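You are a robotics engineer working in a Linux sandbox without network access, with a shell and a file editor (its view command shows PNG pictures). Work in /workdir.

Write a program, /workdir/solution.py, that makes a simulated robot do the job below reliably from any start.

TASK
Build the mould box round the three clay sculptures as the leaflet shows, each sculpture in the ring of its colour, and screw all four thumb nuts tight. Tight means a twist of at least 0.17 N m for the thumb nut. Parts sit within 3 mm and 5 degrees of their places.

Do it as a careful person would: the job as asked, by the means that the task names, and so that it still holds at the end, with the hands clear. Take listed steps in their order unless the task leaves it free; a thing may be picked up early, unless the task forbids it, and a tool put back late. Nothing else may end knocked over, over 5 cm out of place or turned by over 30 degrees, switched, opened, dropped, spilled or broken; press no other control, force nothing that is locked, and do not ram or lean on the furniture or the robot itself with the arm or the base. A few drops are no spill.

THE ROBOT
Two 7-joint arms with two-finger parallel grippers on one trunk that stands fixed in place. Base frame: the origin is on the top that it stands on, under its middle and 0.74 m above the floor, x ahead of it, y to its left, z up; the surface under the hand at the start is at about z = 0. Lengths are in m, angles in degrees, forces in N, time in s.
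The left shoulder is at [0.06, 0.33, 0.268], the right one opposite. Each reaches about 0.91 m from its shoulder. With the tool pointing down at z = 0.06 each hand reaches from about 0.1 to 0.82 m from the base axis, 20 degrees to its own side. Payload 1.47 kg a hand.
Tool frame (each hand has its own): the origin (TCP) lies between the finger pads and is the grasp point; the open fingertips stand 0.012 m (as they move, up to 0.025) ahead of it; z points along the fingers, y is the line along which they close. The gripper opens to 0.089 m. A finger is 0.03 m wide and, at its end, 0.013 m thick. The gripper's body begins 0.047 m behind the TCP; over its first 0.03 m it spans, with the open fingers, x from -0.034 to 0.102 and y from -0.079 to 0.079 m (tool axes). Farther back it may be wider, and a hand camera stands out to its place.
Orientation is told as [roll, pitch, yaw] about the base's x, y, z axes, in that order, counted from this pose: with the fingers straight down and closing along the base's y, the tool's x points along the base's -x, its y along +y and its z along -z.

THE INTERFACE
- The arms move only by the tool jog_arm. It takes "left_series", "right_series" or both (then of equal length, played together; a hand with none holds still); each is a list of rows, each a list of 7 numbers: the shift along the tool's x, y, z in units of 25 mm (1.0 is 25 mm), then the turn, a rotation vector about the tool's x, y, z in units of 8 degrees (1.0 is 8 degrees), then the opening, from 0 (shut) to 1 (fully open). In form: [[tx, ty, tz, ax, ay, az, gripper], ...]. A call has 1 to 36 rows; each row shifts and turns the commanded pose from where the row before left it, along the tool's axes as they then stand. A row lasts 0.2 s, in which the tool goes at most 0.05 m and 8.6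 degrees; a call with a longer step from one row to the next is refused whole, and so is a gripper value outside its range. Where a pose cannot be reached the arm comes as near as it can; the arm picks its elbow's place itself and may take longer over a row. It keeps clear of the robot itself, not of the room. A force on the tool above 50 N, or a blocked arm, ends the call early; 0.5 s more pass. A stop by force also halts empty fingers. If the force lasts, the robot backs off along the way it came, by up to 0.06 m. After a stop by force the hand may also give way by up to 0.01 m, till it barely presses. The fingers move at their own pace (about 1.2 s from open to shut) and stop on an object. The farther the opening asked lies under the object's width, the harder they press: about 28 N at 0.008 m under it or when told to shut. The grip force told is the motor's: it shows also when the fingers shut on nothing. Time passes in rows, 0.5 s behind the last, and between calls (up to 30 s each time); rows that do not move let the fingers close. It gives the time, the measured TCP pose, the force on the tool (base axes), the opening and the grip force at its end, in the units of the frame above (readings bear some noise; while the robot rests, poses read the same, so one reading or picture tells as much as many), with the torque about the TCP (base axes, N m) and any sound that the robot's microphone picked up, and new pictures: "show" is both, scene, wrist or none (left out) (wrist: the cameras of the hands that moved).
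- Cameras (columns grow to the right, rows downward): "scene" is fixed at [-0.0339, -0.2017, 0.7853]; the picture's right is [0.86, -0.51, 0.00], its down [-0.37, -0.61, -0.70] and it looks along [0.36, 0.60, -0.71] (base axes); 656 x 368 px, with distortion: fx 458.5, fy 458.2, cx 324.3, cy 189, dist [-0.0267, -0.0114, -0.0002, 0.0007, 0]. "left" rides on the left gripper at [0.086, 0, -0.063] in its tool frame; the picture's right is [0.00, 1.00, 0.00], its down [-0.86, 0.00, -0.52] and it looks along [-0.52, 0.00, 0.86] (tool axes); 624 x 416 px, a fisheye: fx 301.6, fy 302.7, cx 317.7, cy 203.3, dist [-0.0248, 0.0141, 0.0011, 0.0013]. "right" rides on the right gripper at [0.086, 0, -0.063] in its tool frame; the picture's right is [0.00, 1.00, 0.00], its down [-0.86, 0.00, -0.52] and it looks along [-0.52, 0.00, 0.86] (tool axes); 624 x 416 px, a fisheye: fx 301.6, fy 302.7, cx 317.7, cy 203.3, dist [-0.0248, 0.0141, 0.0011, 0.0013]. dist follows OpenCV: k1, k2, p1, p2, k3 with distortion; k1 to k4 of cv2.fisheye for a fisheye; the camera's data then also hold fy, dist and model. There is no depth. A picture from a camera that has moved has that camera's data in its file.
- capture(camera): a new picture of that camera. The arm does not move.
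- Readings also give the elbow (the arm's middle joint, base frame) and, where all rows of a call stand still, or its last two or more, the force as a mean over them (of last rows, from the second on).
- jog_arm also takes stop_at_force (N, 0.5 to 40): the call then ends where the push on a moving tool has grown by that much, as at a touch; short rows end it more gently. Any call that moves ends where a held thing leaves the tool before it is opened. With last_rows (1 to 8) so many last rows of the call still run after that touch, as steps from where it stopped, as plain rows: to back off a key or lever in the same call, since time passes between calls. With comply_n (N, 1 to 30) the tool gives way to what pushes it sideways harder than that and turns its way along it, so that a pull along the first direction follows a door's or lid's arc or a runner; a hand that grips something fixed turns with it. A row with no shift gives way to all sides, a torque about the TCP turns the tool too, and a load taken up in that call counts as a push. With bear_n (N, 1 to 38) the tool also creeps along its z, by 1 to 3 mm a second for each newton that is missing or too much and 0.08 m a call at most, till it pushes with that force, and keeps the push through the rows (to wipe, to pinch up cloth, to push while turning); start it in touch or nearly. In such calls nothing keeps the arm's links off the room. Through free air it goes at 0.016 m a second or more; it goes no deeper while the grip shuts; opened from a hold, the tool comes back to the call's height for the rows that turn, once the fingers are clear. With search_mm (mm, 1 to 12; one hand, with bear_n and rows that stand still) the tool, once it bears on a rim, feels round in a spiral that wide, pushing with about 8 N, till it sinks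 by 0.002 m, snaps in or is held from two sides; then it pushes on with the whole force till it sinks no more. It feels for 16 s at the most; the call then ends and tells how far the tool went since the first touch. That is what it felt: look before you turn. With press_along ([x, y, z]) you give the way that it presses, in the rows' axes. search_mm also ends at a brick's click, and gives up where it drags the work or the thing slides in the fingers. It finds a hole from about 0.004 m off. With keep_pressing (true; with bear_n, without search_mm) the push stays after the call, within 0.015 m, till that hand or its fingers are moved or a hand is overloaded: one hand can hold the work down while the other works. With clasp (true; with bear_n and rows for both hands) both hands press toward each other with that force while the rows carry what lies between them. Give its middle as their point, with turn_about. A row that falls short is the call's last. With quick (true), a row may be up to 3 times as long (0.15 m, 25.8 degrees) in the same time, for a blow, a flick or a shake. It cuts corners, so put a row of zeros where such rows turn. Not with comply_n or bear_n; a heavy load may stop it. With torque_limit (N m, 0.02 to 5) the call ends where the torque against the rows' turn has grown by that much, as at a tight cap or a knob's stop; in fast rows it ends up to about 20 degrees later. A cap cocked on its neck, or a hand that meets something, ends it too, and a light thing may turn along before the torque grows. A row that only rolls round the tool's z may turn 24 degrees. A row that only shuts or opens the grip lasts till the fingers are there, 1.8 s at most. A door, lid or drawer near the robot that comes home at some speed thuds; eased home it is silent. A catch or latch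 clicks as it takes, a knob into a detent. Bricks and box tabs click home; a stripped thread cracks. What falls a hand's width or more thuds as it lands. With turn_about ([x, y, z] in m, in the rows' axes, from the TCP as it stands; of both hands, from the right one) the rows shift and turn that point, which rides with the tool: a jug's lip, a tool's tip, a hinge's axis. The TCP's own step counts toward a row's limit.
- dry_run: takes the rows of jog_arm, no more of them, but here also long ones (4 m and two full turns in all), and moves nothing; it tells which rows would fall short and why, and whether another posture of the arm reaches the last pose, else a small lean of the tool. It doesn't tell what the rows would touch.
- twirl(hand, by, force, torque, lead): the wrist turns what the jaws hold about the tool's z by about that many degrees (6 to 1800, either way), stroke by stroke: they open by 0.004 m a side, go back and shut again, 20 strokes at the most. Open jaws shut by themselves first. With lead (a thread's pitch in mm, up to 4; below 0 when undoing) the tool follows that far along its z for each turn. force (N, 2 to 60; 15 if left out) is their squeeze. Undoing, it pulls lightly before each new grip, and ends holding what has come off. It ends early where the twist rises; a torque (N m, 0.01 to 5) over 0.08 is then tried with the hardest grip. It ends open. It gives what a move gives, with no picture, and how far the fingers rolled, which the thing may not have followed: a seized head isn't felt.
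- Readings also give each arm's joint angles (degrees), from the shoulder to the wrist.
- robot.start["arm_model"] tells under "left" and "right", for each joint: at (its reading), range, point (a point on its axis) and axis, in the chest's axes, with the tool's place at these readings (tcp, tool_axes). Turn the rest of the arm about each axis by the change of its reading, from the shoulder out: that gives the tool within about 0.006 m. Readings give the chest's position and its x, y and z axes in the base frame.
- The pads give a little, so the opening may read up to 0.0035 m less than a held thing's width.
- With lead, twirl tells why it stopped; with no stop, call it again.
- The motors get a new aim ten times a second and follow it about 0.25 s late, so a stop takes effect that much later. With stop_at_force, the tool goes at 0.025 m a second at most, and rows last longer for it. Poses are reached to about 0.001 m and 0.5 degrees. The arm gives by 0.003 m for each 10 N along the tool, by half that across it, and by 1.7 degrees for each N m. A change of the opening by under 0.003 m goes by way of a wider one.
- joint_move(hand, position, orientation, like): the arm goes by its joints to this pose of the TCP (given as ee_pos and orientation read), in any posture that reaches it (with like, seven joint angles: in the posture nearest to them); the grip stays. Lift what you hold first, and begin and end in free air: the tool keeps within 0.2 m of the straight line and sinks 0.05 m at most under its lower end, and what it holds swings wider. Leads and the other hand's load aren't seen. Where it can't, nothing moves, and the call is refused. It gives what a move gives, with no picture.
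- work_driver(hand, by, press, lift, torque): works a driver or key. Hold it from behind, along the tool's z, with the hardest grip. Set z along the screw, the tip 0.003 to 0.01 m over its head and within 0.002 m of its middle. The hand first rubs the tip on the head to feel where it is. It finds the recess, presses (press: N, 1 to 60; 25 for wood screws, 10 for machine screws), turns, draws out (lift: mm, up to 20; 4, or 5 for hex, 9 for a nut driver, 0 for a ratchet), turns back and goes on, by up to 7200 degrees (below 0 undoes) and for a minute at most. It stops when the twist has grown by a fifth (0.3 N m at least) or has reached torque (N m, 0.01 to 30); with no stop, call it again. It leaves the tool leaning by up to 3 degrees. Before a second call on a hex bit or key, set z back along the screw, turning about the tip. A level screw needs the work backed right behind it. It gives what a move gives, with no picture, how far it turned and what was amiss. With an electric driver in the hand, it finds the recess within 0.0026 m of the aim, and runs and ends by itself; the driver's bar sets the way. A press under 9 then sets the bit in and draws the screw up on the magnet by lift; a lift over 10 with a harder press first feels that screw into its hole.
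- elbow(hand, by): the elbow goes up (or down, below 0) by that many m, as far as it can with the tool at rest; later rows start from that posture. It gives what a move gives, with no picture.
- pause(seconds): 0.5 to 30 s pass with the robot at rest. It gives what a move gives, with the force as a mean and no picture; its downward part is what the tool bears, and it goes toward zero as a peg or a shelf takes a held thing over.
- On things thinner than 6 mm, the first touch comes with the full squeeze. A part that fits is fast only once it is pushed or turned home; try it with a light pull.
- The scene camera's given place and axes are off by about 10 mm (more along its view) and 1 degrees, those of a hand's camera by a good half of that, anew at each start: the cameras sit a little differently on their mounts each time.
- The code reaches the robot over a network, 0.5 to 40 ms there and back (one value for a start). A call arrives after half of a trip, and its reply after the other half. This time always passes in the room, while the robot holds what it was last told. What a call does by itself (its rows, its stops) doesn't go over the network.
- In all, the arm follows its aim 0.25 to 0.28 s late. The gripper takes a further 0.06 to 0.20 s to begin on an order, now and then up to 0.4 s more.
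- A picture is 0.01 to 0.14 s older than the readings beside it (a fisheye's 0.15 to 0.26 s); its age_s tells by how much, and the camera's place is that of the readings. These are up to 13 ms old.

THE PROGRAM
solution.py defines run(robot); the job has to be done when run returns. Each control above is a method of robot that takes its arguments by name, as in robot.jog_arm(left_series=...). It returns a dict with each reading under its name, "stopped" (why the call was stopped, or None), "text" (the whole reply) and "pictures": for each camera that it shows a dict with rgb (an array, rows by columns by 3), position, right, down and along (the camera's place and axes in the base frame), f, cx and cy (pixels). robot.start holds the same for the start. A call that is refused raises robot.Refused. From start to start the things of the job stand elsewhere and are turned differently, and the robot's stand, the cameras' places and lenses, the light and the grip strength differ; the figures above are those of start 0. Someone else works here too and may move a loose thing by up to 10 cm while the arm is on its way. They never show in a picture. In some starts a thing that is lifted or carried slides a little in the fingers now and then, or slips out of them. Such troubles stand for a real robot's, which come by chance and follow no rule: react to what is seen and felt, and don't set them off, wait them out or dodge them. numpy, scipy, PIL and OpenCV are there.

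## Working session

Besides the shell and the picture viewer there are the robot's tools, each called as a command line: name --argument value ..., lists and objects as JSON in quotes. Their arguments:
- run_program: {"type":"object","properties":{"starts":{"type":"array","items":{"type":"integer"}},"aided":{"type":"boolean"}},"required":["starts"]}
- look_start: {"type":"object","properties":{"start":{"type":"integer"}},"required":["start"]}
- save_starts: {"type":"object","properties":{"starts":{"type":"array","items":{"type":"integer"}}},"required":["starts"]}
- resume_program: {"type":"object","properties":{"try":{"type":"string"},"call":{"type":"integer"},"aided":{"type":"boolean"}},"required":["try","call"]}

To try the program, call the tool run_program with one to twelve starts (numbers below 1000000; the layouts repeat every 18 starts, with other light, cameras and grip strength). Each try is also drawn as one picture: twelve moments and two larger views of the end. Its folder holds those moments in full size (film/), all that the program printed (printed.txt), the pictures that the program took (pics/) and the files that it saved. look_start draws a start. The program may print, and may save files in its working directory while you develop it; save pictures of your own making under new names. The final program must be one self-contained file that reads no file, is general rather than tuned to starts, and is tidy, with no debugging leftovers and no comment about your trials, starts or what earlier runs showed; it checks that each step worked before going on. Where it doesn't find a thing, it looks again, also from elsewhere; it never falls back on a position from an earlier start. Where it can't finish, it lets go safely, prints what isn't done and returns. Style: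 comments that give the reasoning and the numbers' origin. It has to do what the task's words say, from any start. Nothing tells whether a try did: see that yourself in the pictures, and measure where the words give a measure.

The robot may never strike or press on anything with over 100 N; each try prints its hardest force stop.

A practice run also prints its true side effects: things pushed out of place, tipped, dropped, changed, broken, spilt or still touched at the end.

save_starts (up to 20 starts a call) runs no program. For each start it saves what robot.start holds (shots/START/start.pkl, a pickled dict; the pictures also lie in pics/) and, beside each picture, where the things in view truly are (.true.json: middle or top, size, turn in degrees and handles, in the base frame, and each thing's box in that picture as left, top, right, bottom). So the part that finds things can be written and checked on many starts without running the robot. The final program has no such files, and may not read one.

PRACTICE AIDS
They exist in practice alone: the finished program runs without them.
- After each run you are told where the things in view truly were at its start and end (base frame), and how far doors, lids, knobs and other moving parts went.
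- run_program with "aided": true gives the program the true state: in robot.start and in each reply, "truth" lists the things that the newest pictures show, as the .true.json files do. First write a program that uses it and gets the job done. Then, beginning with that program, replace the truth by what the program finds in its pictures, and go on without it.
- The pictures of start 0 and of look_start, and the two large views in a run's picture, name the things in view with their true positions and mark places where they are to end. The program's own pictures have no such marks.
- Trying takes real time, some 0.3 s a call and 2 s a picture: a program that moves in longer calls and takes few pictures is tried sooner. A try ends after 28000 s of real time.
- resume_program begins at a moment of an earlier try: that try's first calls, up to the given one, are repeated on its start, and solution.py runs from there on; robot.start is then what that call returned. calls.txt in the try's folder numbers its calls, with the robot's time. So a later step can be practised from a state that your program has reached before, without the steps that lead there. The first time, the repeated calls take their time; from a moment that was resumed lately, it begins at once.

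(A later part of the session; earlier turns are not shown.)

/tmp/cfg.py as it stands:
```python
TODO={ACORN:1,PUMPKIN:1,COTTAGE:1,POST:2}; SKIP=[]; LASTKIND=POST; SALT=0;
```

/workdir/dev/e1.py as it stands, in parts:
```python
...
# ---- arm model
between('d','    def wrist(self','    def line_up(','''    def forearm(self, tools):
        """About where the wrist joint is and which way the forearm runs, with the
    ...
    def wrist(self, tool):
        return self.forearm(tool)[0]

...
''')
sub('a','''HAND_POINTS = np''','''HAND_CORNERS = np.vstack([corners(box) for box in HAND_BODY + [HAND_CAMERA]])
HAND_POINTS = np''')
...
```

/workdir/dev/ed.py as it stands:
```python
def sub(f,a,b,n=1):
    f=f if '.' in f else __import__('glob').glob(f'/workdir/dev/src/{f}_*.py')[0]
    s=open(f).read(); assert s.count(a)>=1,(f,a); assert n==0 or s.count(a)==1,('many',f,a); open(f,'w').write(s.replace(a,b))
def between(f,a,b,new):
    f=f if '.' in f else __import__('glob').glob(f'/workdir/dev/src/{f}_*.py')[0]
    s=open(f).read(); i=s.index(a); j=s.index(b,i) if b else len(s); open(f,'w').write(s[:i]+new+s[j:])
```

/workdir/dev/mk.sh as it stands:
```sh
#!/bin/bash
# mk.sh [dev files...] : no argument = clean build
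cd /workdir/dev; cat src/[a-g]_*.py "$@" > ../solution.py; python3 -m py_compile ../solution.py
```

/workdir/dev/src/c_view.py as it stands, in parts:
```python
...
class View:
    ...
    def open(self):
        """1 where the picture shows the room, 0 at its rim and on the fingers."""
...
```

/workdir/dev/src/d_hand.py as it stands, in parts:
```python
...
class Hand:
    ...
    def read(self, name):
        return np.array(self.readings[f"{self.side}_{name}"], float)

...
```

```bash
cd /workdir/dev; cat src/g_job.py; cat spy.py drops.py cfg.sh
```

```text
# ---------------------------------------------------------------- the job

SEATED = 2.0               # mm that a part may seem to be above its seat
SLIDE = 20.0               # mm that a part may slide down in the fingers unseen
TIGHT = 0.25               # N m; 0.17 is asked, and the reading is good to 0.03
NUT_WIDTH, NUT_OPENING = 24.5, 36.0
MOST_GOES = 12             # at one part

Plan = collections.namedtuple("Plan", "cost grasp seat")


class Job:
    """The left arm does the work, as the kit lies on its side of the table."""

    def __init__(self, robot):
        self.robot, readings = robot, dict(robot.start)
        self.hand, self.idle = Hand(robot, "left", readings), Hand(robot, "right", readings)
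        self.scene = Scene([self.hand.shoulder, self.idle.shoulder, (0, 0)], self.hand.wrist)
        self.hand.backdrop = self.scene.backdrop

    # ------------------------------------------------------------ looking

    def look_at(self, point, height, twist):
        """A picture from `height` above the table with the point well clear
        of the fingers, or None if the arm cannot get there."""
        hand, floor = self.hand, self.scene.floor()
        T = hand.upright((point[0], point[1], height + CAMERA_PLACE[2]), twist)
        T = shifted(T, (0.3 * height - CAMERA_PLACE[0]) * T[:3, 0])
        if not hand.can_follow(hand.way(hand.aim, T, floor, coarse=4)):
            return None
        hand.asked = FULL_OPENING
        hand.go(hand.way(hand.aim, T, floor), still=4)
        return hand.look()

    def overview(self, attempt):
        """Pictures of the whole working area from high up, each attempt with
        the hand turned another way."""
        hand, twist = self.hand, (-180, -100, -260)[attempt % 3]
        azimuths = (55, 5, -45) if hand.polar(hand.aim)[1] > 5 else (-45, 5, 55)
        views = [self.look_at(hand.shoulder + turn(a * Z) @ (380, 0, 0), 340, twist) for a in azimuths]
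        return [view for view in views if view]

    def look_round(self, point):
        """Close pictures of a point from four sides."""
        twists = (-60, -140, -220, -300) if self.hand.twist > -180 else (-300, -220, -140, -60)
        views = [self.look_at(point, self.scene.floor() + 90, twist) for twist in twists]
        return [view for view in views if view]

    def prepare(self):
        """Gets the idle arm out of the way, calibrates the camera and finds the kit."""
        idle, views = self.idle, []
        idle.follow(idle.way(idle.aim, idle.from_polar(np.array([330, -45, 350, -90, 0, 0, 0])), 200))
        for attempt in range(3):
            views += self.overview(attempt)
            # Uncalibrated pictures disagree by some pixels, so one is fitted at a time.
            found = best_of(fit([view], alone(BASE), T @ A, (), (10, 10, 10, 1, 1, 5), (12, 8, 4, 2))
                            for T in Table(views).search(alone(BASE), 3) for A in BASE.alike for view in views)
            if found.support < 0.6:
                continue
            views += self.look_round(found.pose[:3, 3])
            self.hand.mount, found = calibrate(views, pose(found.pose[:3, 3] * (1, 1, 0), yaw_of(found.pose)))
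            if found.support >= 0.6:
                self.scene.base.put(found.pose)
                self.scene.survey(views)
                return
        raise Setback("the base was not found")

    def look_again(self, part, seats, attempt):
        """After a setback: sees what has moved, and where the part is. Returns
        its seat if it is there after all."""
        scene = self.scene
        views = self.overview(attempt)
        scene.survey(views)
        if part.known or scene.hunt(views, part) or part.last_seen is not None:
            views += self.look_round(apply(place_of(part), part.kind.middle) if part.known else part.last_seen)
            scene.survey(views)
        if part.known and part.carrier in (scene.tray, scene.rack, scene.trestle) and scene.refit(views, part):
            return None
        part.lose()
        for seat in seats[::len(part.kind.same)]:
            if self.confirm(views, part, seat):
                return seat
        if not scene.hunt(views, part):
            raise Setback(f"the {part.kind.name} was not found")
        return None

    def look_twice(self, poses, load=np.zeros((0, 3))):
        """Pictures from poses side by side, which together show depth."""
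        hand, floor, views = self.hand, self.scene.floor(), []
        for T in poses:
            way = hand.way(hand.aim, T, floor + SLIDE * bool(len(load)), load)
            if hand.can_follow(way):
                hand.go(way, still=3)
                views.append(hand.look())
        if not views:
            raise Setback("the arm cannot get to where it would look")
        return views

    def check_carrier(self, views, seat, hiders):
        if seat.carrier and self.scene.refit(views, seat.carrier, hiders) is False and seat.carrier.kind.colour:
            raise Setback(f"the {seat.carrier.kind.name} is not where it was")

    def confirm(self, views, part, seat, within=2.5):
        """Whether the pictures show the part in its seat, or None if they show too little."""
        kind, home = part.kind, place_of(seat)
        found = fit(views, alone(kind), home, self.scene.others(part), [within] * 6, (8, 5, 3, 2))
        if found.points < 20:
            return None
        off = apply(found.pose, kind.middle) - apply(home, kind.middle)
        # Only a nut can be lower than its seat; for the rest that is an error of the fit.
        sunk = np.clip(off[2], -THREAD, 0)
        if found.support < 0.35 or norm(off - sunk * Z) > within:
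            return False
        part.put(shifted(home, off * (1, 1, 0) + sunk * Z * (kind is NUT)), seat.carrier)
        return True

    def inspect(self, part, seat, within):
        """Looks whether the part that was just let go sits in the seat."""
        views = self.look_twice([self.hand.aim, self.hand.aside(self.hand.aim)])
        part.lose()
        self.check_carrier(views, seat, [(part.kind, place_of(seat))])
        if not self.confirm(views, part, seat, within):
            raise Setback(f"the {part.kind.name} is not seen to sit as it should")

    # ------------------------------------------------------------ planning

    def plan(self, part, grasps, seats, room, worst=np.inf, helps=lambda seat: True):
        """The easiest grasp that takes the part to one of the seats and that
        the arm can follow all the way, or None."""
        hand, start, floor = self.hand, place_of(part), self.scene.floor()
        targets, refused, judged = [place_of(seat) for seat in seats], [], {}
        for cost, grasp, i in transfers(hand, room, part.kind, grasps, start, targets):
            if cost > worst or len(refused) > 14 or len(judged) > 60:
                break
            pick, place = start @ grasp.tool, targets[i] @ grasp.tool
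            if any(np.abs(T[:3, :3] - bad[:3, :3]).max() < 0.2 and norm(T[:3, 3] - bad[:3, 3]) < 20
                   for T in (pick, place) for bad in refused):
                continue
            if i not in judged:
                judged[i] = helps(seats[i])
            if not judged[i]:
                continue
            load = apply(inverse(grasp.tool), part.kind.surface[::7])
            there, on = hand.way(hand.aim, pick, floor, coarse=4), hand.way(pick, place, floor, load, coarse=4)
            if hand.can_follow(there + on):
                return Plan(cost, grasp, seats[i])
            refused.append(place if hand.can_follow(there) else pick)
        return None

    def effort(self, kind, start, seats, room):
        """The cost of the easiest transfer, without asking the arm."""
        targets = [place_of(seat) for seat in seats]
        return next(transfers(self.hand, room, kind, kind.grasps, start, targets), [np.inf])[0]

    def choose(self, part, seats):
        """A plan straight to a seat if there is a fair one, else to a rest."""
        kind, start, room, fair = part.kind, place_of(part), self.scene.room(part), 24

        def helps(rest):
            T = place_of(rest)
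            if 20 < tilt_of(T) < 160:
                return self.effort(kind, T, [rest], room) < fair
            elsewhere = norm(apply(T, kind.middle) - apply(start, kind.middle)) > 10
            return elsewhere and self.effort(kind, T, seats, room) < fair

        plan = self.plan(part, kind.grasps, seats, room, fair)
        if plan:
            return plan
        spots = self.scene.free_spots(part, room)
        for rests in self.scene.rests(part, spots):
            plan = plan or self.plan(part, kind.grasps, rests, room, helps=helps)
        plan = plan or self.plan(part, kind.grasps, seats, room)
        # Hemmed in, it is first moved into the open as it lies, by whatever grip there is.
        aside = table_seats(kind, start, [spot for spot in spots if norm(spot - start[:3, 3] * (1, 1, 0)) > 50])
        plan = plan or self.plan(part, [*kind.grasps, *rough_pinches(kind, start)], aside, room, helps=helps)
        if not plan:
            raise Setback(f"no way was found to grip the {kind.name}")
        return plan

    # ------------------------------------------------------------ handling

    def hover(self, part, grasp):
        """Brings the open hand over the part and looks whether it is still there."""
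        hand, scene = self.hand, self.scene
        # No loose thing stands higher than 90, wherever it may have been put.
        height = max(95, apply(place_of(part), part.kind.surface)[:, 2].max() + 10)
        hand.asked = grasp.opening
        hand.go(hand.way(hand.aim, raised(place_of(part) @ grasp.tool, height), scene.floor()), still=4)
        if scene.refit([hand.look()], part) is False:
            raise Setback(f"the {part.kind.name} is not where it was")

    def pick(self, part, grasp):
        """Grips the part below the hand. Returns its pose in the tool frame."""
        hand, pick = self.hand, place_of(part) @ grasp.tool
        if hand.line_up(pick, within=0.9):
            hand.feel(pick, step=3)
        if hand.pose[2, 3] - pick[2, 3] > 2:
            raise Setback(f"the fingers touched something above the {part.kind.name}")
        hand.set_grip(0)
        if abs(hand.opening - grasp.width) > 3.5:
            raise Setback(f"the grip on the {part.kind.name} is {hand.opening:.0f} mm wide")
        # The pads centre and square the part; within their plane it stays as it was.
        off = inverse(hand.pose) @ pick
        return pose(off[:3, 3] * (1, 0, 1), axes=turn(turn_vector(off[:3, :3]) * Y)) @ inverse(grasp.tool)

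    def carry(self, part, held, seat):
        """Takes the part over the seat and looks how it has slid in the fingers
        and where exactly the seat is. Returns the part's pose in the tool frame."""
        hand, kind = self.hand, part.kind
        load = apply(held, kind.surface[::7])
        over = raised(place_of(seat) @ inverse(held), self.scene.floor() + SLIDE, load)
        views = self.look_twice([hand.aside(over), over], load)
        if hand.opening < 2:
            raise Setback("the held thing left the tool")
        self.check_carrier(views, seat, [(kind, view.tool @ held) for view in views])
        found = fit_held(views[-1], kind, hand.pose @ held, self.scene.others(part))
        return inverse(hand.pose) @ found.pose if found.support > 0.35 else held

    def insert(self, part, held, seat, search):
        """Lowers the held part into its seat, feeling up to `search` mm round
        for it. Returns whether it went home."""
        hand, middle = self.hand, part.kind.middle

        def gap():
            return apply(hand.pose @ held, middle)[2] - apply(place_of(seat), middle)[2]

        def push(force):
            """Each stop relieves the side force, so pushing again may gain more."""
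            before = np.inf
            while SEATED < gap() < before - 2:
                before = gap()
                hand.feel(shifted(hand.aim, -(before + 2) * Z), force=force, still=2)
            return gap() <= SEATED

        above = shifted(place_of(seat) @ inverse(held), (seat.lead + 3) * Z)
        if hand.line_up(above, held[:3, 3]):
            # A hard knock on the rim would swing the part in the fingers, so this goes slowly.
            hand.feel(shifted(above, -8 * Z), force=4, step=1.2)
        if gap() < seat.lead - 3 and push(TOUCH):
            return True
        if search and SEATED < gap() < seat.lead + 4:
            hand.follow([hand.aim], still=2, bear_n=6, search_mm=search, press_along=(-hand.aim[2, :3]).tolist())
            if gap() < seat.lead - 3 and push(TOUCH):
                return True
        # Most of the way in, only the part's height in the fingers may be in doubt.
        if gap() < max(seat.lead / 3, 4):
            push(2 * TOUCH)
            return True
        return False

    def deliver(self, part, held, seat):
        """Carries the held part to a seat and puts it in, trying afresh if need be."""
        hand, depth = self.hand, STEM
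        # Feeling about may swing a round part in the fingers, so that is tried by sight first.
        for search in (2.5 if part.kind.period else 0, 2.5, 4, 4):
            if hand.feel(shifted(hand.aim, depth * Z), force=2 * TOUCH, still=0):
                raise Setback(f"the {part.kind.name} is stuck")
            held = self.carry(part, held, seat)
            if self.insert(part, held, seat, search):
                part.put(place_of(seat), seat.carrier)
                return
            depth = max(place_of(seat)[2, 3] + seat.lead - (hand.pose @ held)[2, 3], 0) + 5
        raise Setback(f"the {part.kind.name} does not go into its place")

    def withdraw(self, opening):
        """Lets go and rises clear of everything."""
        hand = self.hand
        hand.set_grip(opening)
        off = straight(hand.aim, shifted(hand.aim, 20 * Z), 10)
        clear = max(raised(hand.aim, self.scene.floor()), off[-1], key=lambda T: T[2, 3])
        hand.follow(off + straight(off[-1], clear))

    def put_back(self, part, held, origin, grasp):
        """Returns a part that is still held to where it came from."""
        hand = self.hand
        if abs(hand.opening - grasp.width) < 3.5:
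            try:
                self.deliver(part, held, origin)
            except Setback:
                hand.follow(straight(hand.aim, shifted(hand.aim, -hand.aim[2, 3] * Z), 10), stop_at_force=3)
        part.last_seen = hand.pose[:3, 3]

    def transfer(self, part, seats):
        """Takes the part to a seat or, failing that, to a rest. Returns which."""
        for _ in range(3):
            plan, planned = self.choose(part, seats), place_of(part)
            self.hover(part, plan.grasp)
            if norm(place_of(part)[:3, 3] - planned[:3, 3]) < 5:
                break
        origin, held = Seat(part.carrier, part.offset, STEM if part.carrier else 0), None
        try:
            held = self.pick(part, plan.grasp)
            part.lose()
            self.deliver(part, held, plan.seat)
        except Setback:
            if held is not None:
                self.put_back(part, held, origin, plan.grasp)
            raise
        finally:
            self.withdraw(plan.grasp.opening)
        self.inspect(part, plan.seat, 2.5 if any(plan.seat is seat for seat in seats) else 4)
        return plan.seat

    def park(self):
        """Leaves the hand open, high above the work."""
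        hand = self.hand
        hand.follow(straight(hand.aim, raised(hand.aim, self.scene.floor() + 70)))

    # ------------------------------------------------------------ screwing

    def stroke_ends(self):
        """The twists between which the upright hand can roll where it is."""
        hand = self.hand
        return [next((twist for twist in np.linspace(most, hand.twist, 11)
                      if hand.can_follow(hand.rolling(twist, 20))), hand.twist) for most in (-30, -330)]

    def run_down(self):
        """Turns the nut between the fingers clockwise, in long strokes, till it bears."""
        hand, turned = self.hand, 0
        first, last = self.stroke_ends()
        needed = 360 * THREAD / PITCH
        while first - last > 45 and turned < needed + 900:
            if hand.twist - last < 45:
                hand.set_grip(NUT_OPENING)
                hand.go(hand.rolling(first, 23.9))
            hand.set_grip(0)
            if abs(hand.opening - NUT_WIDTH) > 3.5:
                raise Setback("the thumb nut is not between the fingers")
            # A light push starts the thread. Fast strokes stop late, so the last turn is slower.
            options = {"bear_n": 3} if turned < 200 else {}
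            turned += hand.twist - last
            if hand.follow(hand.rolling(last, 23.9 if turned < needed - 360 else 10), torque_limit=0.12, **options):
                return

    def tighten(self, nut, seat):
        hand = self.hand
        # The fingers keep their height, and still cover the nut when it is down.
        grip = place_of(seat)[:3, 3] + fingertip(NUT_WIDTH) * Z
        twist = next((t for t in (-180, -150, -210, -120, -240, -90, -270) if hand.can_follow(
            hand.way(hand.aim, hand.upright(grip, t), self.scene.floor(), coarse=4))), None)
        if twist is None:
            raise Setback("the thumb nut is out of reach of the upright hand")
        grip, hand.asked = hand.upright(grip, twist), NUT_OPENING + 4
        try:
            hand.go(hand.way(hand.aim, shifted(grip, 20 * Z), self.scene.floor()))
            if not hand.line_up(grip) or hand.feel(grip):
                raise Setback("the fingers touched something above the thumb nut")
            self.run_down()
            for _ in range(4):
                reply = hand.note(self.robot.twirl(hand=hand.side, by=1080, force=20, torque=TIGHT, lead=PITCH))
                hand.aim, stopped = hand.pose, reply["stopped"] or ""
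                if stopped:
                    break
        finally:
            self.withdraw(NUT_OPENING + 4)
        if "twist" not in stopped and "too hard" not in stopped:
            raise Setback(f"the thumb nut did not get tight ({stopped})")
        self.inspect(nut, seat._replace(offset=shifted(seat.offset, -THREAD * Z)), 2)

    # ------------------------------------------------------------ the leaflet's steps

    def fit_part(self, part, seats):
        """Gets the part into one of the seats, whatever happens on the way."""
        unsure = not part.known
        for attempt in range(MOST_GOES):
            try:
                seat = self.look_again(part, seats, attempt - 1) if unsure else None
                seat, unsure = seat or self.transfer(part, seats), False
                if any(seat is goal for goal in seats):
                    if part.kind is NUT:
                        self.tighten(part, seat)
                    return seat
            except Setback as setback:
                print(f"{part.kind.name}: {setback}")
                unsure = True
        raise Setback(f"the {part.kind.name} could not be fitted")

    def fill(self, kind, carrier, places, lead):
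        """Puts a part of this kind in each of the places, the easiest first."""
        waiting = self.scene.of_kind(kind)
        seats = [Seat(carrier, T @ A, lead) for T in places for A in kind.same]
        while waiting:
            part = min(waiting, key=lambda p: self.effort(kind, place_of(p), seats, self.scene.room(p)) if p.known else np.inf)
            taken = apply(self.fit_part(part, seats).offset, kind.middle)
            waiting.remove(part)
            seats = [seat for seat in seats if norm(apply(seat.offset, kind.middle) - taken) > 10]

    def steps(self):
        """The leaflet's steps as (kind, what it goes on, places there, lead)."""
        base, frame = self.scene.base, self.scene.of_kind(FRAME)[0]
        sculptures = ((ACORN, "brown"), (PUMPKIN, "orange"), (COTTAGE, "red"))
        return [*((kind, base, [pose((*RINGS[ring][0], PLATE_TOP))], PEG_HEIGHT) for kind, ring in sculptures),
                (POST, base, [pose((*rod, PLATE_TOP), yaw) for rod, yaw in RODS.items()], ROD_TOP - PLATE_TOP),
                (SHORT_WALL, base, [pose((x, 0, PLATE_TOP), 90) for x in (-78, 78)], POST_TOP - PLATE_TOP),
                (LONG_WALL, base, [pose((0, y, PLATE_TOP)) for y in (-52, 52)], POST_TOP - PLATE_TOP),
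                (FRAME, base, [pose((0, 0, POST_TOP))], ROD_TOP - POST_TOP),
                (NUT, base, [pose((*rod, FRAME_TOP + THREAD)) for rod in RODS], ROD_TOP - FRAME_TOP - THREAD),
                (FUNNEL, frame, [pose((*FUNNEL_HOLE, 8 - STEM))], STEM),
                (PIN, frame, [pose((*PIN_HOLE, 8 - STEM))], STEM)]


def run(robot):
    job = Job(robot)
    steps = job.steps()
    try:
        job.prepare()
        while steps:
            job.fill(*steps[0])
            del steps[0]
        print("The mould box is built.")
    except (Setback, robot.Refused) as trouble:
        print(f"Stopped, as {trouble}. Not done: {', '.join(step[0].name for step in steps)}.")
    job.park()


import pickle as _pk, time as _time, traceback as _tb
np.set_printoptions(suppress=True, precision=2, linewidth=220, legacy='1.25')
_log = open('log.txt', 'w'); _looks = open('looks.pkl', 'wb')
def log(*a): print(*a, file=_log, flush=True)
NAMES={'mould box base':BASE,'clay cottage':COTTAGE,'clay pumpkin':PUMPKIN,'clay acorn':ACORN,'corner post':POST,'short wall':SHORT_WALL,'long wall':LONG_WALL,'clamp frame':FRAME,'pouring funnel':FUNNEL,'depth pin':PIN,'thumb nut':NUT}
class Spy:
    def __init__(s, robot): s.r = robot; s.start = robot.start; s.Refused = robot.Refused; s.n = 0; s.truth = None; s.clock = 0
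    def __getattr__(s, name):
        f = getattr(s.r, name)
        def call(**k):
            r = f(**k); s.n += 1
            if name == 'capture': s.truth = r.get('truth'); s.pic = r['pictures'][k['camera']]; log(f'  #{s.n} capture')
            elif name == 'dry_run':
                if 'every row' not in r['text']: log(f'  #{s.n} dry', r['text'][:230].replace('\n', ' | '))
            else:
                side = k.get('hand') or ('right' if 'right_series' in k else 'left'); s.clock = r['clock']
                o = ' '.join((f'{a[0].upper()}{len(b)}' if a.endswith('series') else f'{a[:6]}={b}') for a, b in k.items() if a != 'press_along')
                g = lambda key: np.array(r[side + '_' + key])
                log(f'  #{s.n} {r["clock"]:.0f}s {name[:5]} {o} p{(g("ee_pos")*1000).round(1)} o{g("orientation")} F{np.array(r.get(side+"_mean force", g("ft_force"))).round(1)} T{g("wrist_torque")[2]} w{g("gripper_width")*1000:.1f}',
                    ('STOP ' + r['stopped'].split('; the comm')[0].replace('the force on the tool changed by as much as was asked','force').replace('stopped in ','').replace('(left hand)','')) if r['stopped'] else '',
                    {a: b for a, b in r.items() if a not in ('stopped', 'text', 'clock', 'pictures', 'truth', 'chest position', 'chest axes', 'stops so far') and a.split('_', 1)[-1] not in ('ee_pos', 'orientation', 'ft_force', 'wrist_torque', 'gripper_width', 'gripper_force', 'joint angles', 'elbow', 'mean force') and 'joints allow' not in a and not a.startswith('stopped in')} or '')
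            return r
        return call
SPY = None; JOB = None
def desc(kind, T):
    P = apply(T, kind.surface); mid = apply(T, (kind.surface.min(0) + kind.surface.max(0)) / 2)
    s = f'{kind.name} {mid.round(1)} yaw {yaw_of(T):.1f} tilt {tilt_of(T):.1f}'
    ts = [t for t in SPY.truth or [] if NAMES.get(t['name']) is kind]
    if ts:
        t = min(ts, key=lambda t: norm(np.array(t['centre']) * 1000 - mid)); e = mid - np.array(t['centre']) * 1000
        s += f' | err {e.round(1)} yaw {t["yaw"]} tilt {t["tilt"]}' if kind is not NUT or norm(e) < 20 else ''
    return s
def wrapm(cls, name, after=None, before=None):
    f = getattr(cls, name)
    def g(self, *a, **k):
        if before: before(self, *a, **k)
        r = f(self, *a, **k)
        if after: after(r, self, *a, **k)
        return r
    setattr(cls, name, g)
_fit = fit; LAST = []
def fit(*a, **k):
    r = _fit(*a, **k); LAST.append(r); del LAST[:-40]; return r
def _looked(v, hand):
    v.n = SPY.n
    _pk.dump(dict(n=SPY.n, tool=v.tool, opening=v.opening, mount=hand.mount, truth=SPY.truth, things=[(t.kind.name, place_of(t) if t.known else None, t.carrier.kind.name if t.carrier else None) for t in JOB.scene.things]), _looks); _looks.flush()
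wrapm(Hand, 'look', _looked)
sup = lambda f: f'{f.support:.2f}/{f.points}'
wrapm(Scene, 'refit', lambda r, s, views, t, *a, **k: log('refit', r, sup(LAST[-1]), desc(t.kind, LAST[-1].pose)))
wrapm(Scene, 'find', lambda r, s, views, t: log('find', r, [sup(f) for f in LAST[-4:]], desc(t.kind, place_of(t)) if r else t.kind.name))
wrapm(Scene, 'hunt', lambda r, s, views, t: log('HUNT', r, [sup(f) for f in LAST[-4:]], desc(t.kind, place_of(t)) if r else [(x['centre'], x['tilt']) for x in SPY.truth or [] if NAMES.get(x['name']) is t.kind]))
wrapm(Job, 'confirm', lambda r, j, views, p, seat, *a, **k: log('confirm', r, sup(LAST[-1]), 'off', (apply(LAST[-1].pose, p.kind.middle) - apply(place_of(seat), p.kind.middle)).round(1), desc(p.kind, place_of(seat))))
def _held(r, j, p, held, seat, *a):
    d = r @ inverse(held); log('held', [sup(f) for f in LAST[-33:-32] + LAST[-4:]], 'moved', (r[:3, 3] - held[:3, 3]).round(1), turn_vector(d[:3, :3]).round(1), desc(p.kind, j.hand.pose @ r))
wrapm(Job, 'carry', _held)
wrapm(Job, 'choose', lambda r, j, p, seats: log(f'PLAN {p.kind.name} cost {r.cost:.1f}', 'goal' if any(r.seat is s for s in seats) else f'REST tilt {tilt_of(place_of(r.seat)):.0f}', j.hand.polar(place_of(p) @ r.grasp.tool).round(), j.hand.polar(place_of(r.seat) @ r.grasp.tool).round()))
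wrapm(Job, 'insert', lambda r, j, p, held, seat, *a: log('INSERTED', p.kind.name, r, (apply(j.hand.pose @ held, p.kind.middle) - apply(place_of(seat), p.kind.middle)).round(1)))
wrapm(Job, 'prepare', lambda r, j: log('mount', j.hand.mount[:3, 3], turn_vector(j.hand.mount[:3, :3])))
wrapm(Hand, 'feel', lambda r, h, *a, **k: r or log('     miss', (h.pose[:3, 3] - a[-1][:3, 3]).round(1), turn_vector(h.pose[:3, :3] @ a[-1][:3, :3].T).round(1)))
wrapm(Job, 'stroke_ends', lambda r, j: log('stroke ends', r))
wrapm(Job, 'fit_part', lambda r, j, p, seats: log(f'DONE {p.kind.name} {SPY.clock:.0f}s cpu {_time.process_time():.0f}'))
wrapm(Setback, '__init__', lambda r, e, *a: log('SETBACK', *a))
wrapm(Job, '__init__', lambda r, j, robot: globals().update(JOB=j))
_run = run
def run(robot):
    global SPY
    SPY = Spy(robot)
    try: _run(SPY)
    except StopIteration: print('test over')
    except Exception: log(_tb.format_exc()); print(_tb.format_exc()[-400:])


# practice harness: let go of chosen parts on the way, to exercise the recovery
_rng = None; ARMED = False; DROPPED = set()
def _arm(j, p, held, seat):
    global ARMED, _rng
    _rng = _rng or np.random.default_rng(int(abs(SPY.start['left_ee_pos'][0]) * 1e5) + SALT)
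    if id(p) not in DROPPED and TODO.get(p.kind, 0) > 0: DROPPED.add(id(p)); TODO[p.kind] -= 1; ARMED = True
wrapm(Job, 'carry', None, _arm)
_go = Hand.go
def _dropping(h, path, still=0):
    global ARMED
    if not ARMED: return _go(h, path, still)
    ARMED = False; k = int(_rng.integers(0, max(len(path) - 1, 1))); part = path[:min(k + 4, 36)]; rows = h.rows(part, h.aim)
    for r in rows[k:]: r[6] = min(1, (h.opening + 16) / 89)
    h.note(h.robot.jog_arm(left_series=rows)); h.aim = h.pose; h.set_grip(0)
    raise Setback(f'DROP at row {k}/{len(path)} {path[k][:3, 3].round()}')
Hand.go = _dropping
_fill = Job.fill
def _filling(j, kind, *a):
    if kind in SKIP: return
    _fill(j, kind, *a)
    if kind is LASTKIND: raise StopIteration
Job.fill = _filling
#!/bin/bash
# cfg.sh "TODO" "SKIP" LAST SALT [extra]
cd /workdir/dev; echo "TODO={$1}; SKIP=[$2]; LASTKIND=$3; SALT=${4:-0}; $5" > /tmp/cfg.py; ./mk.sh spy.py drops.py /tmp/cfg.py
```

```bash
cd /workdir/dev; cp -r src src_020; python3 - <<'E'
s=open('e1.py').read()
i=s.index("between('d','    def wrist(self'"); j=s.index("sub('a','''HAND_POINTS")
s=s[:i]+s[j:]
s=s.replace("sub('a','''HAND_POINTS","sub('b','''HAND_POINTS")
open('e1b.py','w').write(s)
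E
grep -n "HAND_POINTS = " src/*; python3 e1b.py && ./mk.sh && echo ok; cat t6.py t15.py vt.py; ls ../runs | tail -30; ls ../shots; nproc
```

```text
src/b_kit.py:37:HAND_POINTS = np.vstack([box_surface(box, 11) for box in HAND_BODY + [HAND_CAMERA]]
ok
from vt import *
from t2 import world
# smoke test: whole job against a fake robot is too long; here only Scene.survey + choose on stored pictures
M=mk(np.array([-5.6,3.4,-1.6,.42,.38,.2])); d='../runs/006_start1/'
vs=[V(d+f'cal{i}.pkl',M) for i in (0,6,11,14,17,18)]
rd=pickle.load(open('/workdir/shots/1/start.pkl','rb'))
class R:
    start=rd
    def dry_run(s,**k): return {'text':'every row'}
j=Job(R()); t=time.time(); j.scene.survey(vs); print('survey',time.time()-t)
for th in j.scene.things: print(th.kind.name, th.known and (place_of(th)[:3,3],round(yaw_of(place_of(th)))))
for kind,carrier,places,lead in j.steps():
    waiting=j.scene.of_kind(kind); seats=[Seat(carrier,T@A,lead) for T in places for A in kind.same]
    while waiting:
        t=time.time()
        part=min(waiting,key=lambda p:j.effort(kind,place_of(p),seats,j.scene.room(p))); p=j.choose(part,seats)
        print(kind.name,round(p.cost,1),any(p.seat is s for s in seats),j.hand.polar(place_of(part)@p.grasp.tool).round(),j.hand.polar(place_of(p.seat)@p.grasp.tool).round(),round(time.time()-t,1))
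        part.put(place_of(p.seat),p.seat.carrier); waiting.remove(part); taken=apply(p.seat.offset,kind.middle)
        seats=[s for s in seats if norm(apply(s.offset,kind.middle)-taken)>10]
from vt import *
import sys
# offline planning from a stored look: run n KIND
def job_at(run,n,start):
    rd=pickle.load(open(f'/workdir/shots/{start%18}/start.pkl','rb'))
    class R:
        start=rd
        def dry_run(s,**k): return {'text':'every row'}
    j=Job(R()); L=looks(run); x=L[n]; th=j.scene.things
    for t,(name,T,c) in zip(th,x['things']):
        if T is None: t.carrier=t.offset=None
        elif c is None: t.put(T)
    for t,(name,T,c) in zip(th,x['things']):
        if T is not None and c: t.put(T,[u for u in th if u.kind.name==c][0])
    ns=[m for m in sorted(L) if m<=n][-7:]; j.scene.views=[LV(run,m) for m in ns]
    posts = apply(place_of(j.scene.tray), [offset[:3, 3] for kind, offset in TRAY.holds if kind is POST]); j.scene.leaflet=np.array([posts[:, 0].max() + 45, posts[:, 1].mean()])
    return j
def seats_of(j,kind):
    k,carrier,places,lead=[s for s in j.steps() if s[0] is kind][0]
    return [Seat(carrier,T@A,lead) for T in places for A in kind.same]
def show(j,part,seats):
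    t=time.time()
    try: p=j.choose(part,seats)
    except Setback as e: print(e,round(time.time()-t,1)); return
    print(part.kind.name,round(p.cost,1),'goal' if any(p.seat is s for s in seats) else f'rest {place_of(p.seat)[:3,3].round()} tilt {tilt_of(place_of(p.seat)):.0f}','w',p.grasp.width,j.hand.polar(place_of(part)@p.grasp.tool).round(),j.hand.polar(place_of(p.seat)@p.grasp.tool).round(),round(time.time()-t,1))
    return p
if __name__=='__main__':
    run,n,kind=sys.argv[1],int(sys.argv[2]),globals()[sys.argv[3]]
    j=job_at(run,n,int(run.split('start')[1])); part=j.scene.of_kind(kind)[int(sys.argv[4]) if sys.argv[4:] else 0]; seats=seats_of(j,kind)
    for i in range(4):
        p=show(j,part,seats)
        if not p or any(p.seat is s for s in seats): break
        part.put(place_of(p.seat),p.seat.carrier)
import pickle,json,glob,time
for f in sorted(glob.glob('/workdir/dev/src/*.py')): exec(compile(open(f).read(),f,'exec'))
from mont import mont
np.set_printoptions(suppress=True,precision=2,linewidth=200)
def mk(cal): return pose(cal[:3],axes=turn(cal[3:6]))
def V(f,mount=np.eye(4)):
    d=pickle.load(open(f,'rb')); v=View(d['pic'],mount,pose(d['p']*1000,axes=d['R']),d['w']*1000); v.truth=d.get('truth'); return v
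def draw(v,items,scale=2,crop=None):
    im=cv2.resize(np.clip(255*(v.rgb[...,::-1]/255)**0.75,0,255).astype(np.uint8),None,fx=scale,fy=scale,interpolation=cv2.INTER_CUBIC)
    for group,T,*bl in items:
        hid=bl[0] if bl else []
        for kind,off in group:
            W=T@off
            for cue,pts,out in kind.features(apply(inverse(W),v.eye),3*v.pixel_size(W[:3,3])):
                P=apply(W,pts); c=v.clear(P,list(hid)+[(k,T@o) for k,o in group if o is not off])
                if not c.any(): continue
                seen,across,found=v.measure(cue,P[c],out[c]@W[:3,:3].T,2.5); uv=v.project(P[c]); r=abs(((uv-seen)*across).sum(1))
                for p,f,rr in zip(uv,found,r):
                    cv2.circle(im,tuple(((p+.5)*scale-.5).round().astype(int)),1,(0,255,0) if f and rr<1.2 else (0,200,255) if f else (0,0,255),-1)
    if crop is not None:
        c=((v.project(np.array(crop[0],float))+.5)*scale).astype(int); h=crop[1]*scale; im=np.pad(im,((h,h),(h,h),(0,0)))[max(c[1],0):max(c[1],0)+2*h,max(c[0],0):max(c[0],0)+2*h]
    return np.ascontiguousarray(im[::-1,::-1])
NAMES={'mould box base':BASE,'clay cottage':COTTAGE,'clay pumpkin':PUMPKIN,'clay acorn':ACORN,'corner post':POST,'short wall':SHORT_WALL,'long wall':LONG_WALL,'clamp frame':FRAME,'pouring funnel':FUNNEL,'depth pin':PIN,'thumb nut':NUT}
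KINDS={k.name:k for k in list(NAMES.values())+[TRAY,RACK,TRESTLE]}
def looks(run):
    d='/workdir/runs/'+run+'/'; f=open(d+'looks.pkl','rb'); L={}
    while True:
        try: x=pickle.load(f); L[x['n']]=x
        except EOFError: break
    return L
_L={}
import os
MOUNTS=pickle.load(open('/workdir/dev/mounts.pkl','rb')) if os.path.exists('/workdir/dev/mounts.pkl') else {}
def LV(run,n,mount=None):
    if run not in _L: _L[run]=looks(run)
    L=_L[run]; x=L[n]; d='/workdir/runs/'+run+'/'
    f=sorted(glob.glob(d+'pics/*_left.png'),key=lambda f:int(f.split('/')[-1].split('_')[0]))[1:][sorted(L).index(n)]
    p=json.load(open(f[:-3]+'json')); p['rgb']=cv2.imread(f)[...,::-1]
    v=View(p,MOUNTS.get(run,L[max(L)]['mount']) if mount is None else mount,x['tool'],x['opening']); v.truth=x['truth']; v.n=n
    v.things=[(KINDS[a],T) for a,T,c in x['things'] if T is not None]
    return v
def true(v,kind,near=None):
    ts=[t for t in v.truth if NAMES.get(t['name']) is kind]
    if not ts: return None
    t=ts[0] if near is None else min(ts,key=lambda t:norm(np.array(t['centre'])*1000-near))
    return pose(np.r_[t['centre'][:2],t['foot_top_z'][0]]*1000,t['yaw'])
003_start0
004_start3
005_start3
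006_start1
008_start1
009_start1
010_start12
010_start14
010_start4
011_start12
012_start4
013_start1
013_start3
014_start3
014_start6
015_start1
015_start3
015_start6
016_start1
016_start13
016_start3
016_start6
017_start0
017_start2
017_start5
018_start0
018_start2
018_start5
019_start0
020_start0
0
1
10
1003
11
12
13
14
15
16
17
18
19
2
3
31
4
5
6
7
8
9
2
```

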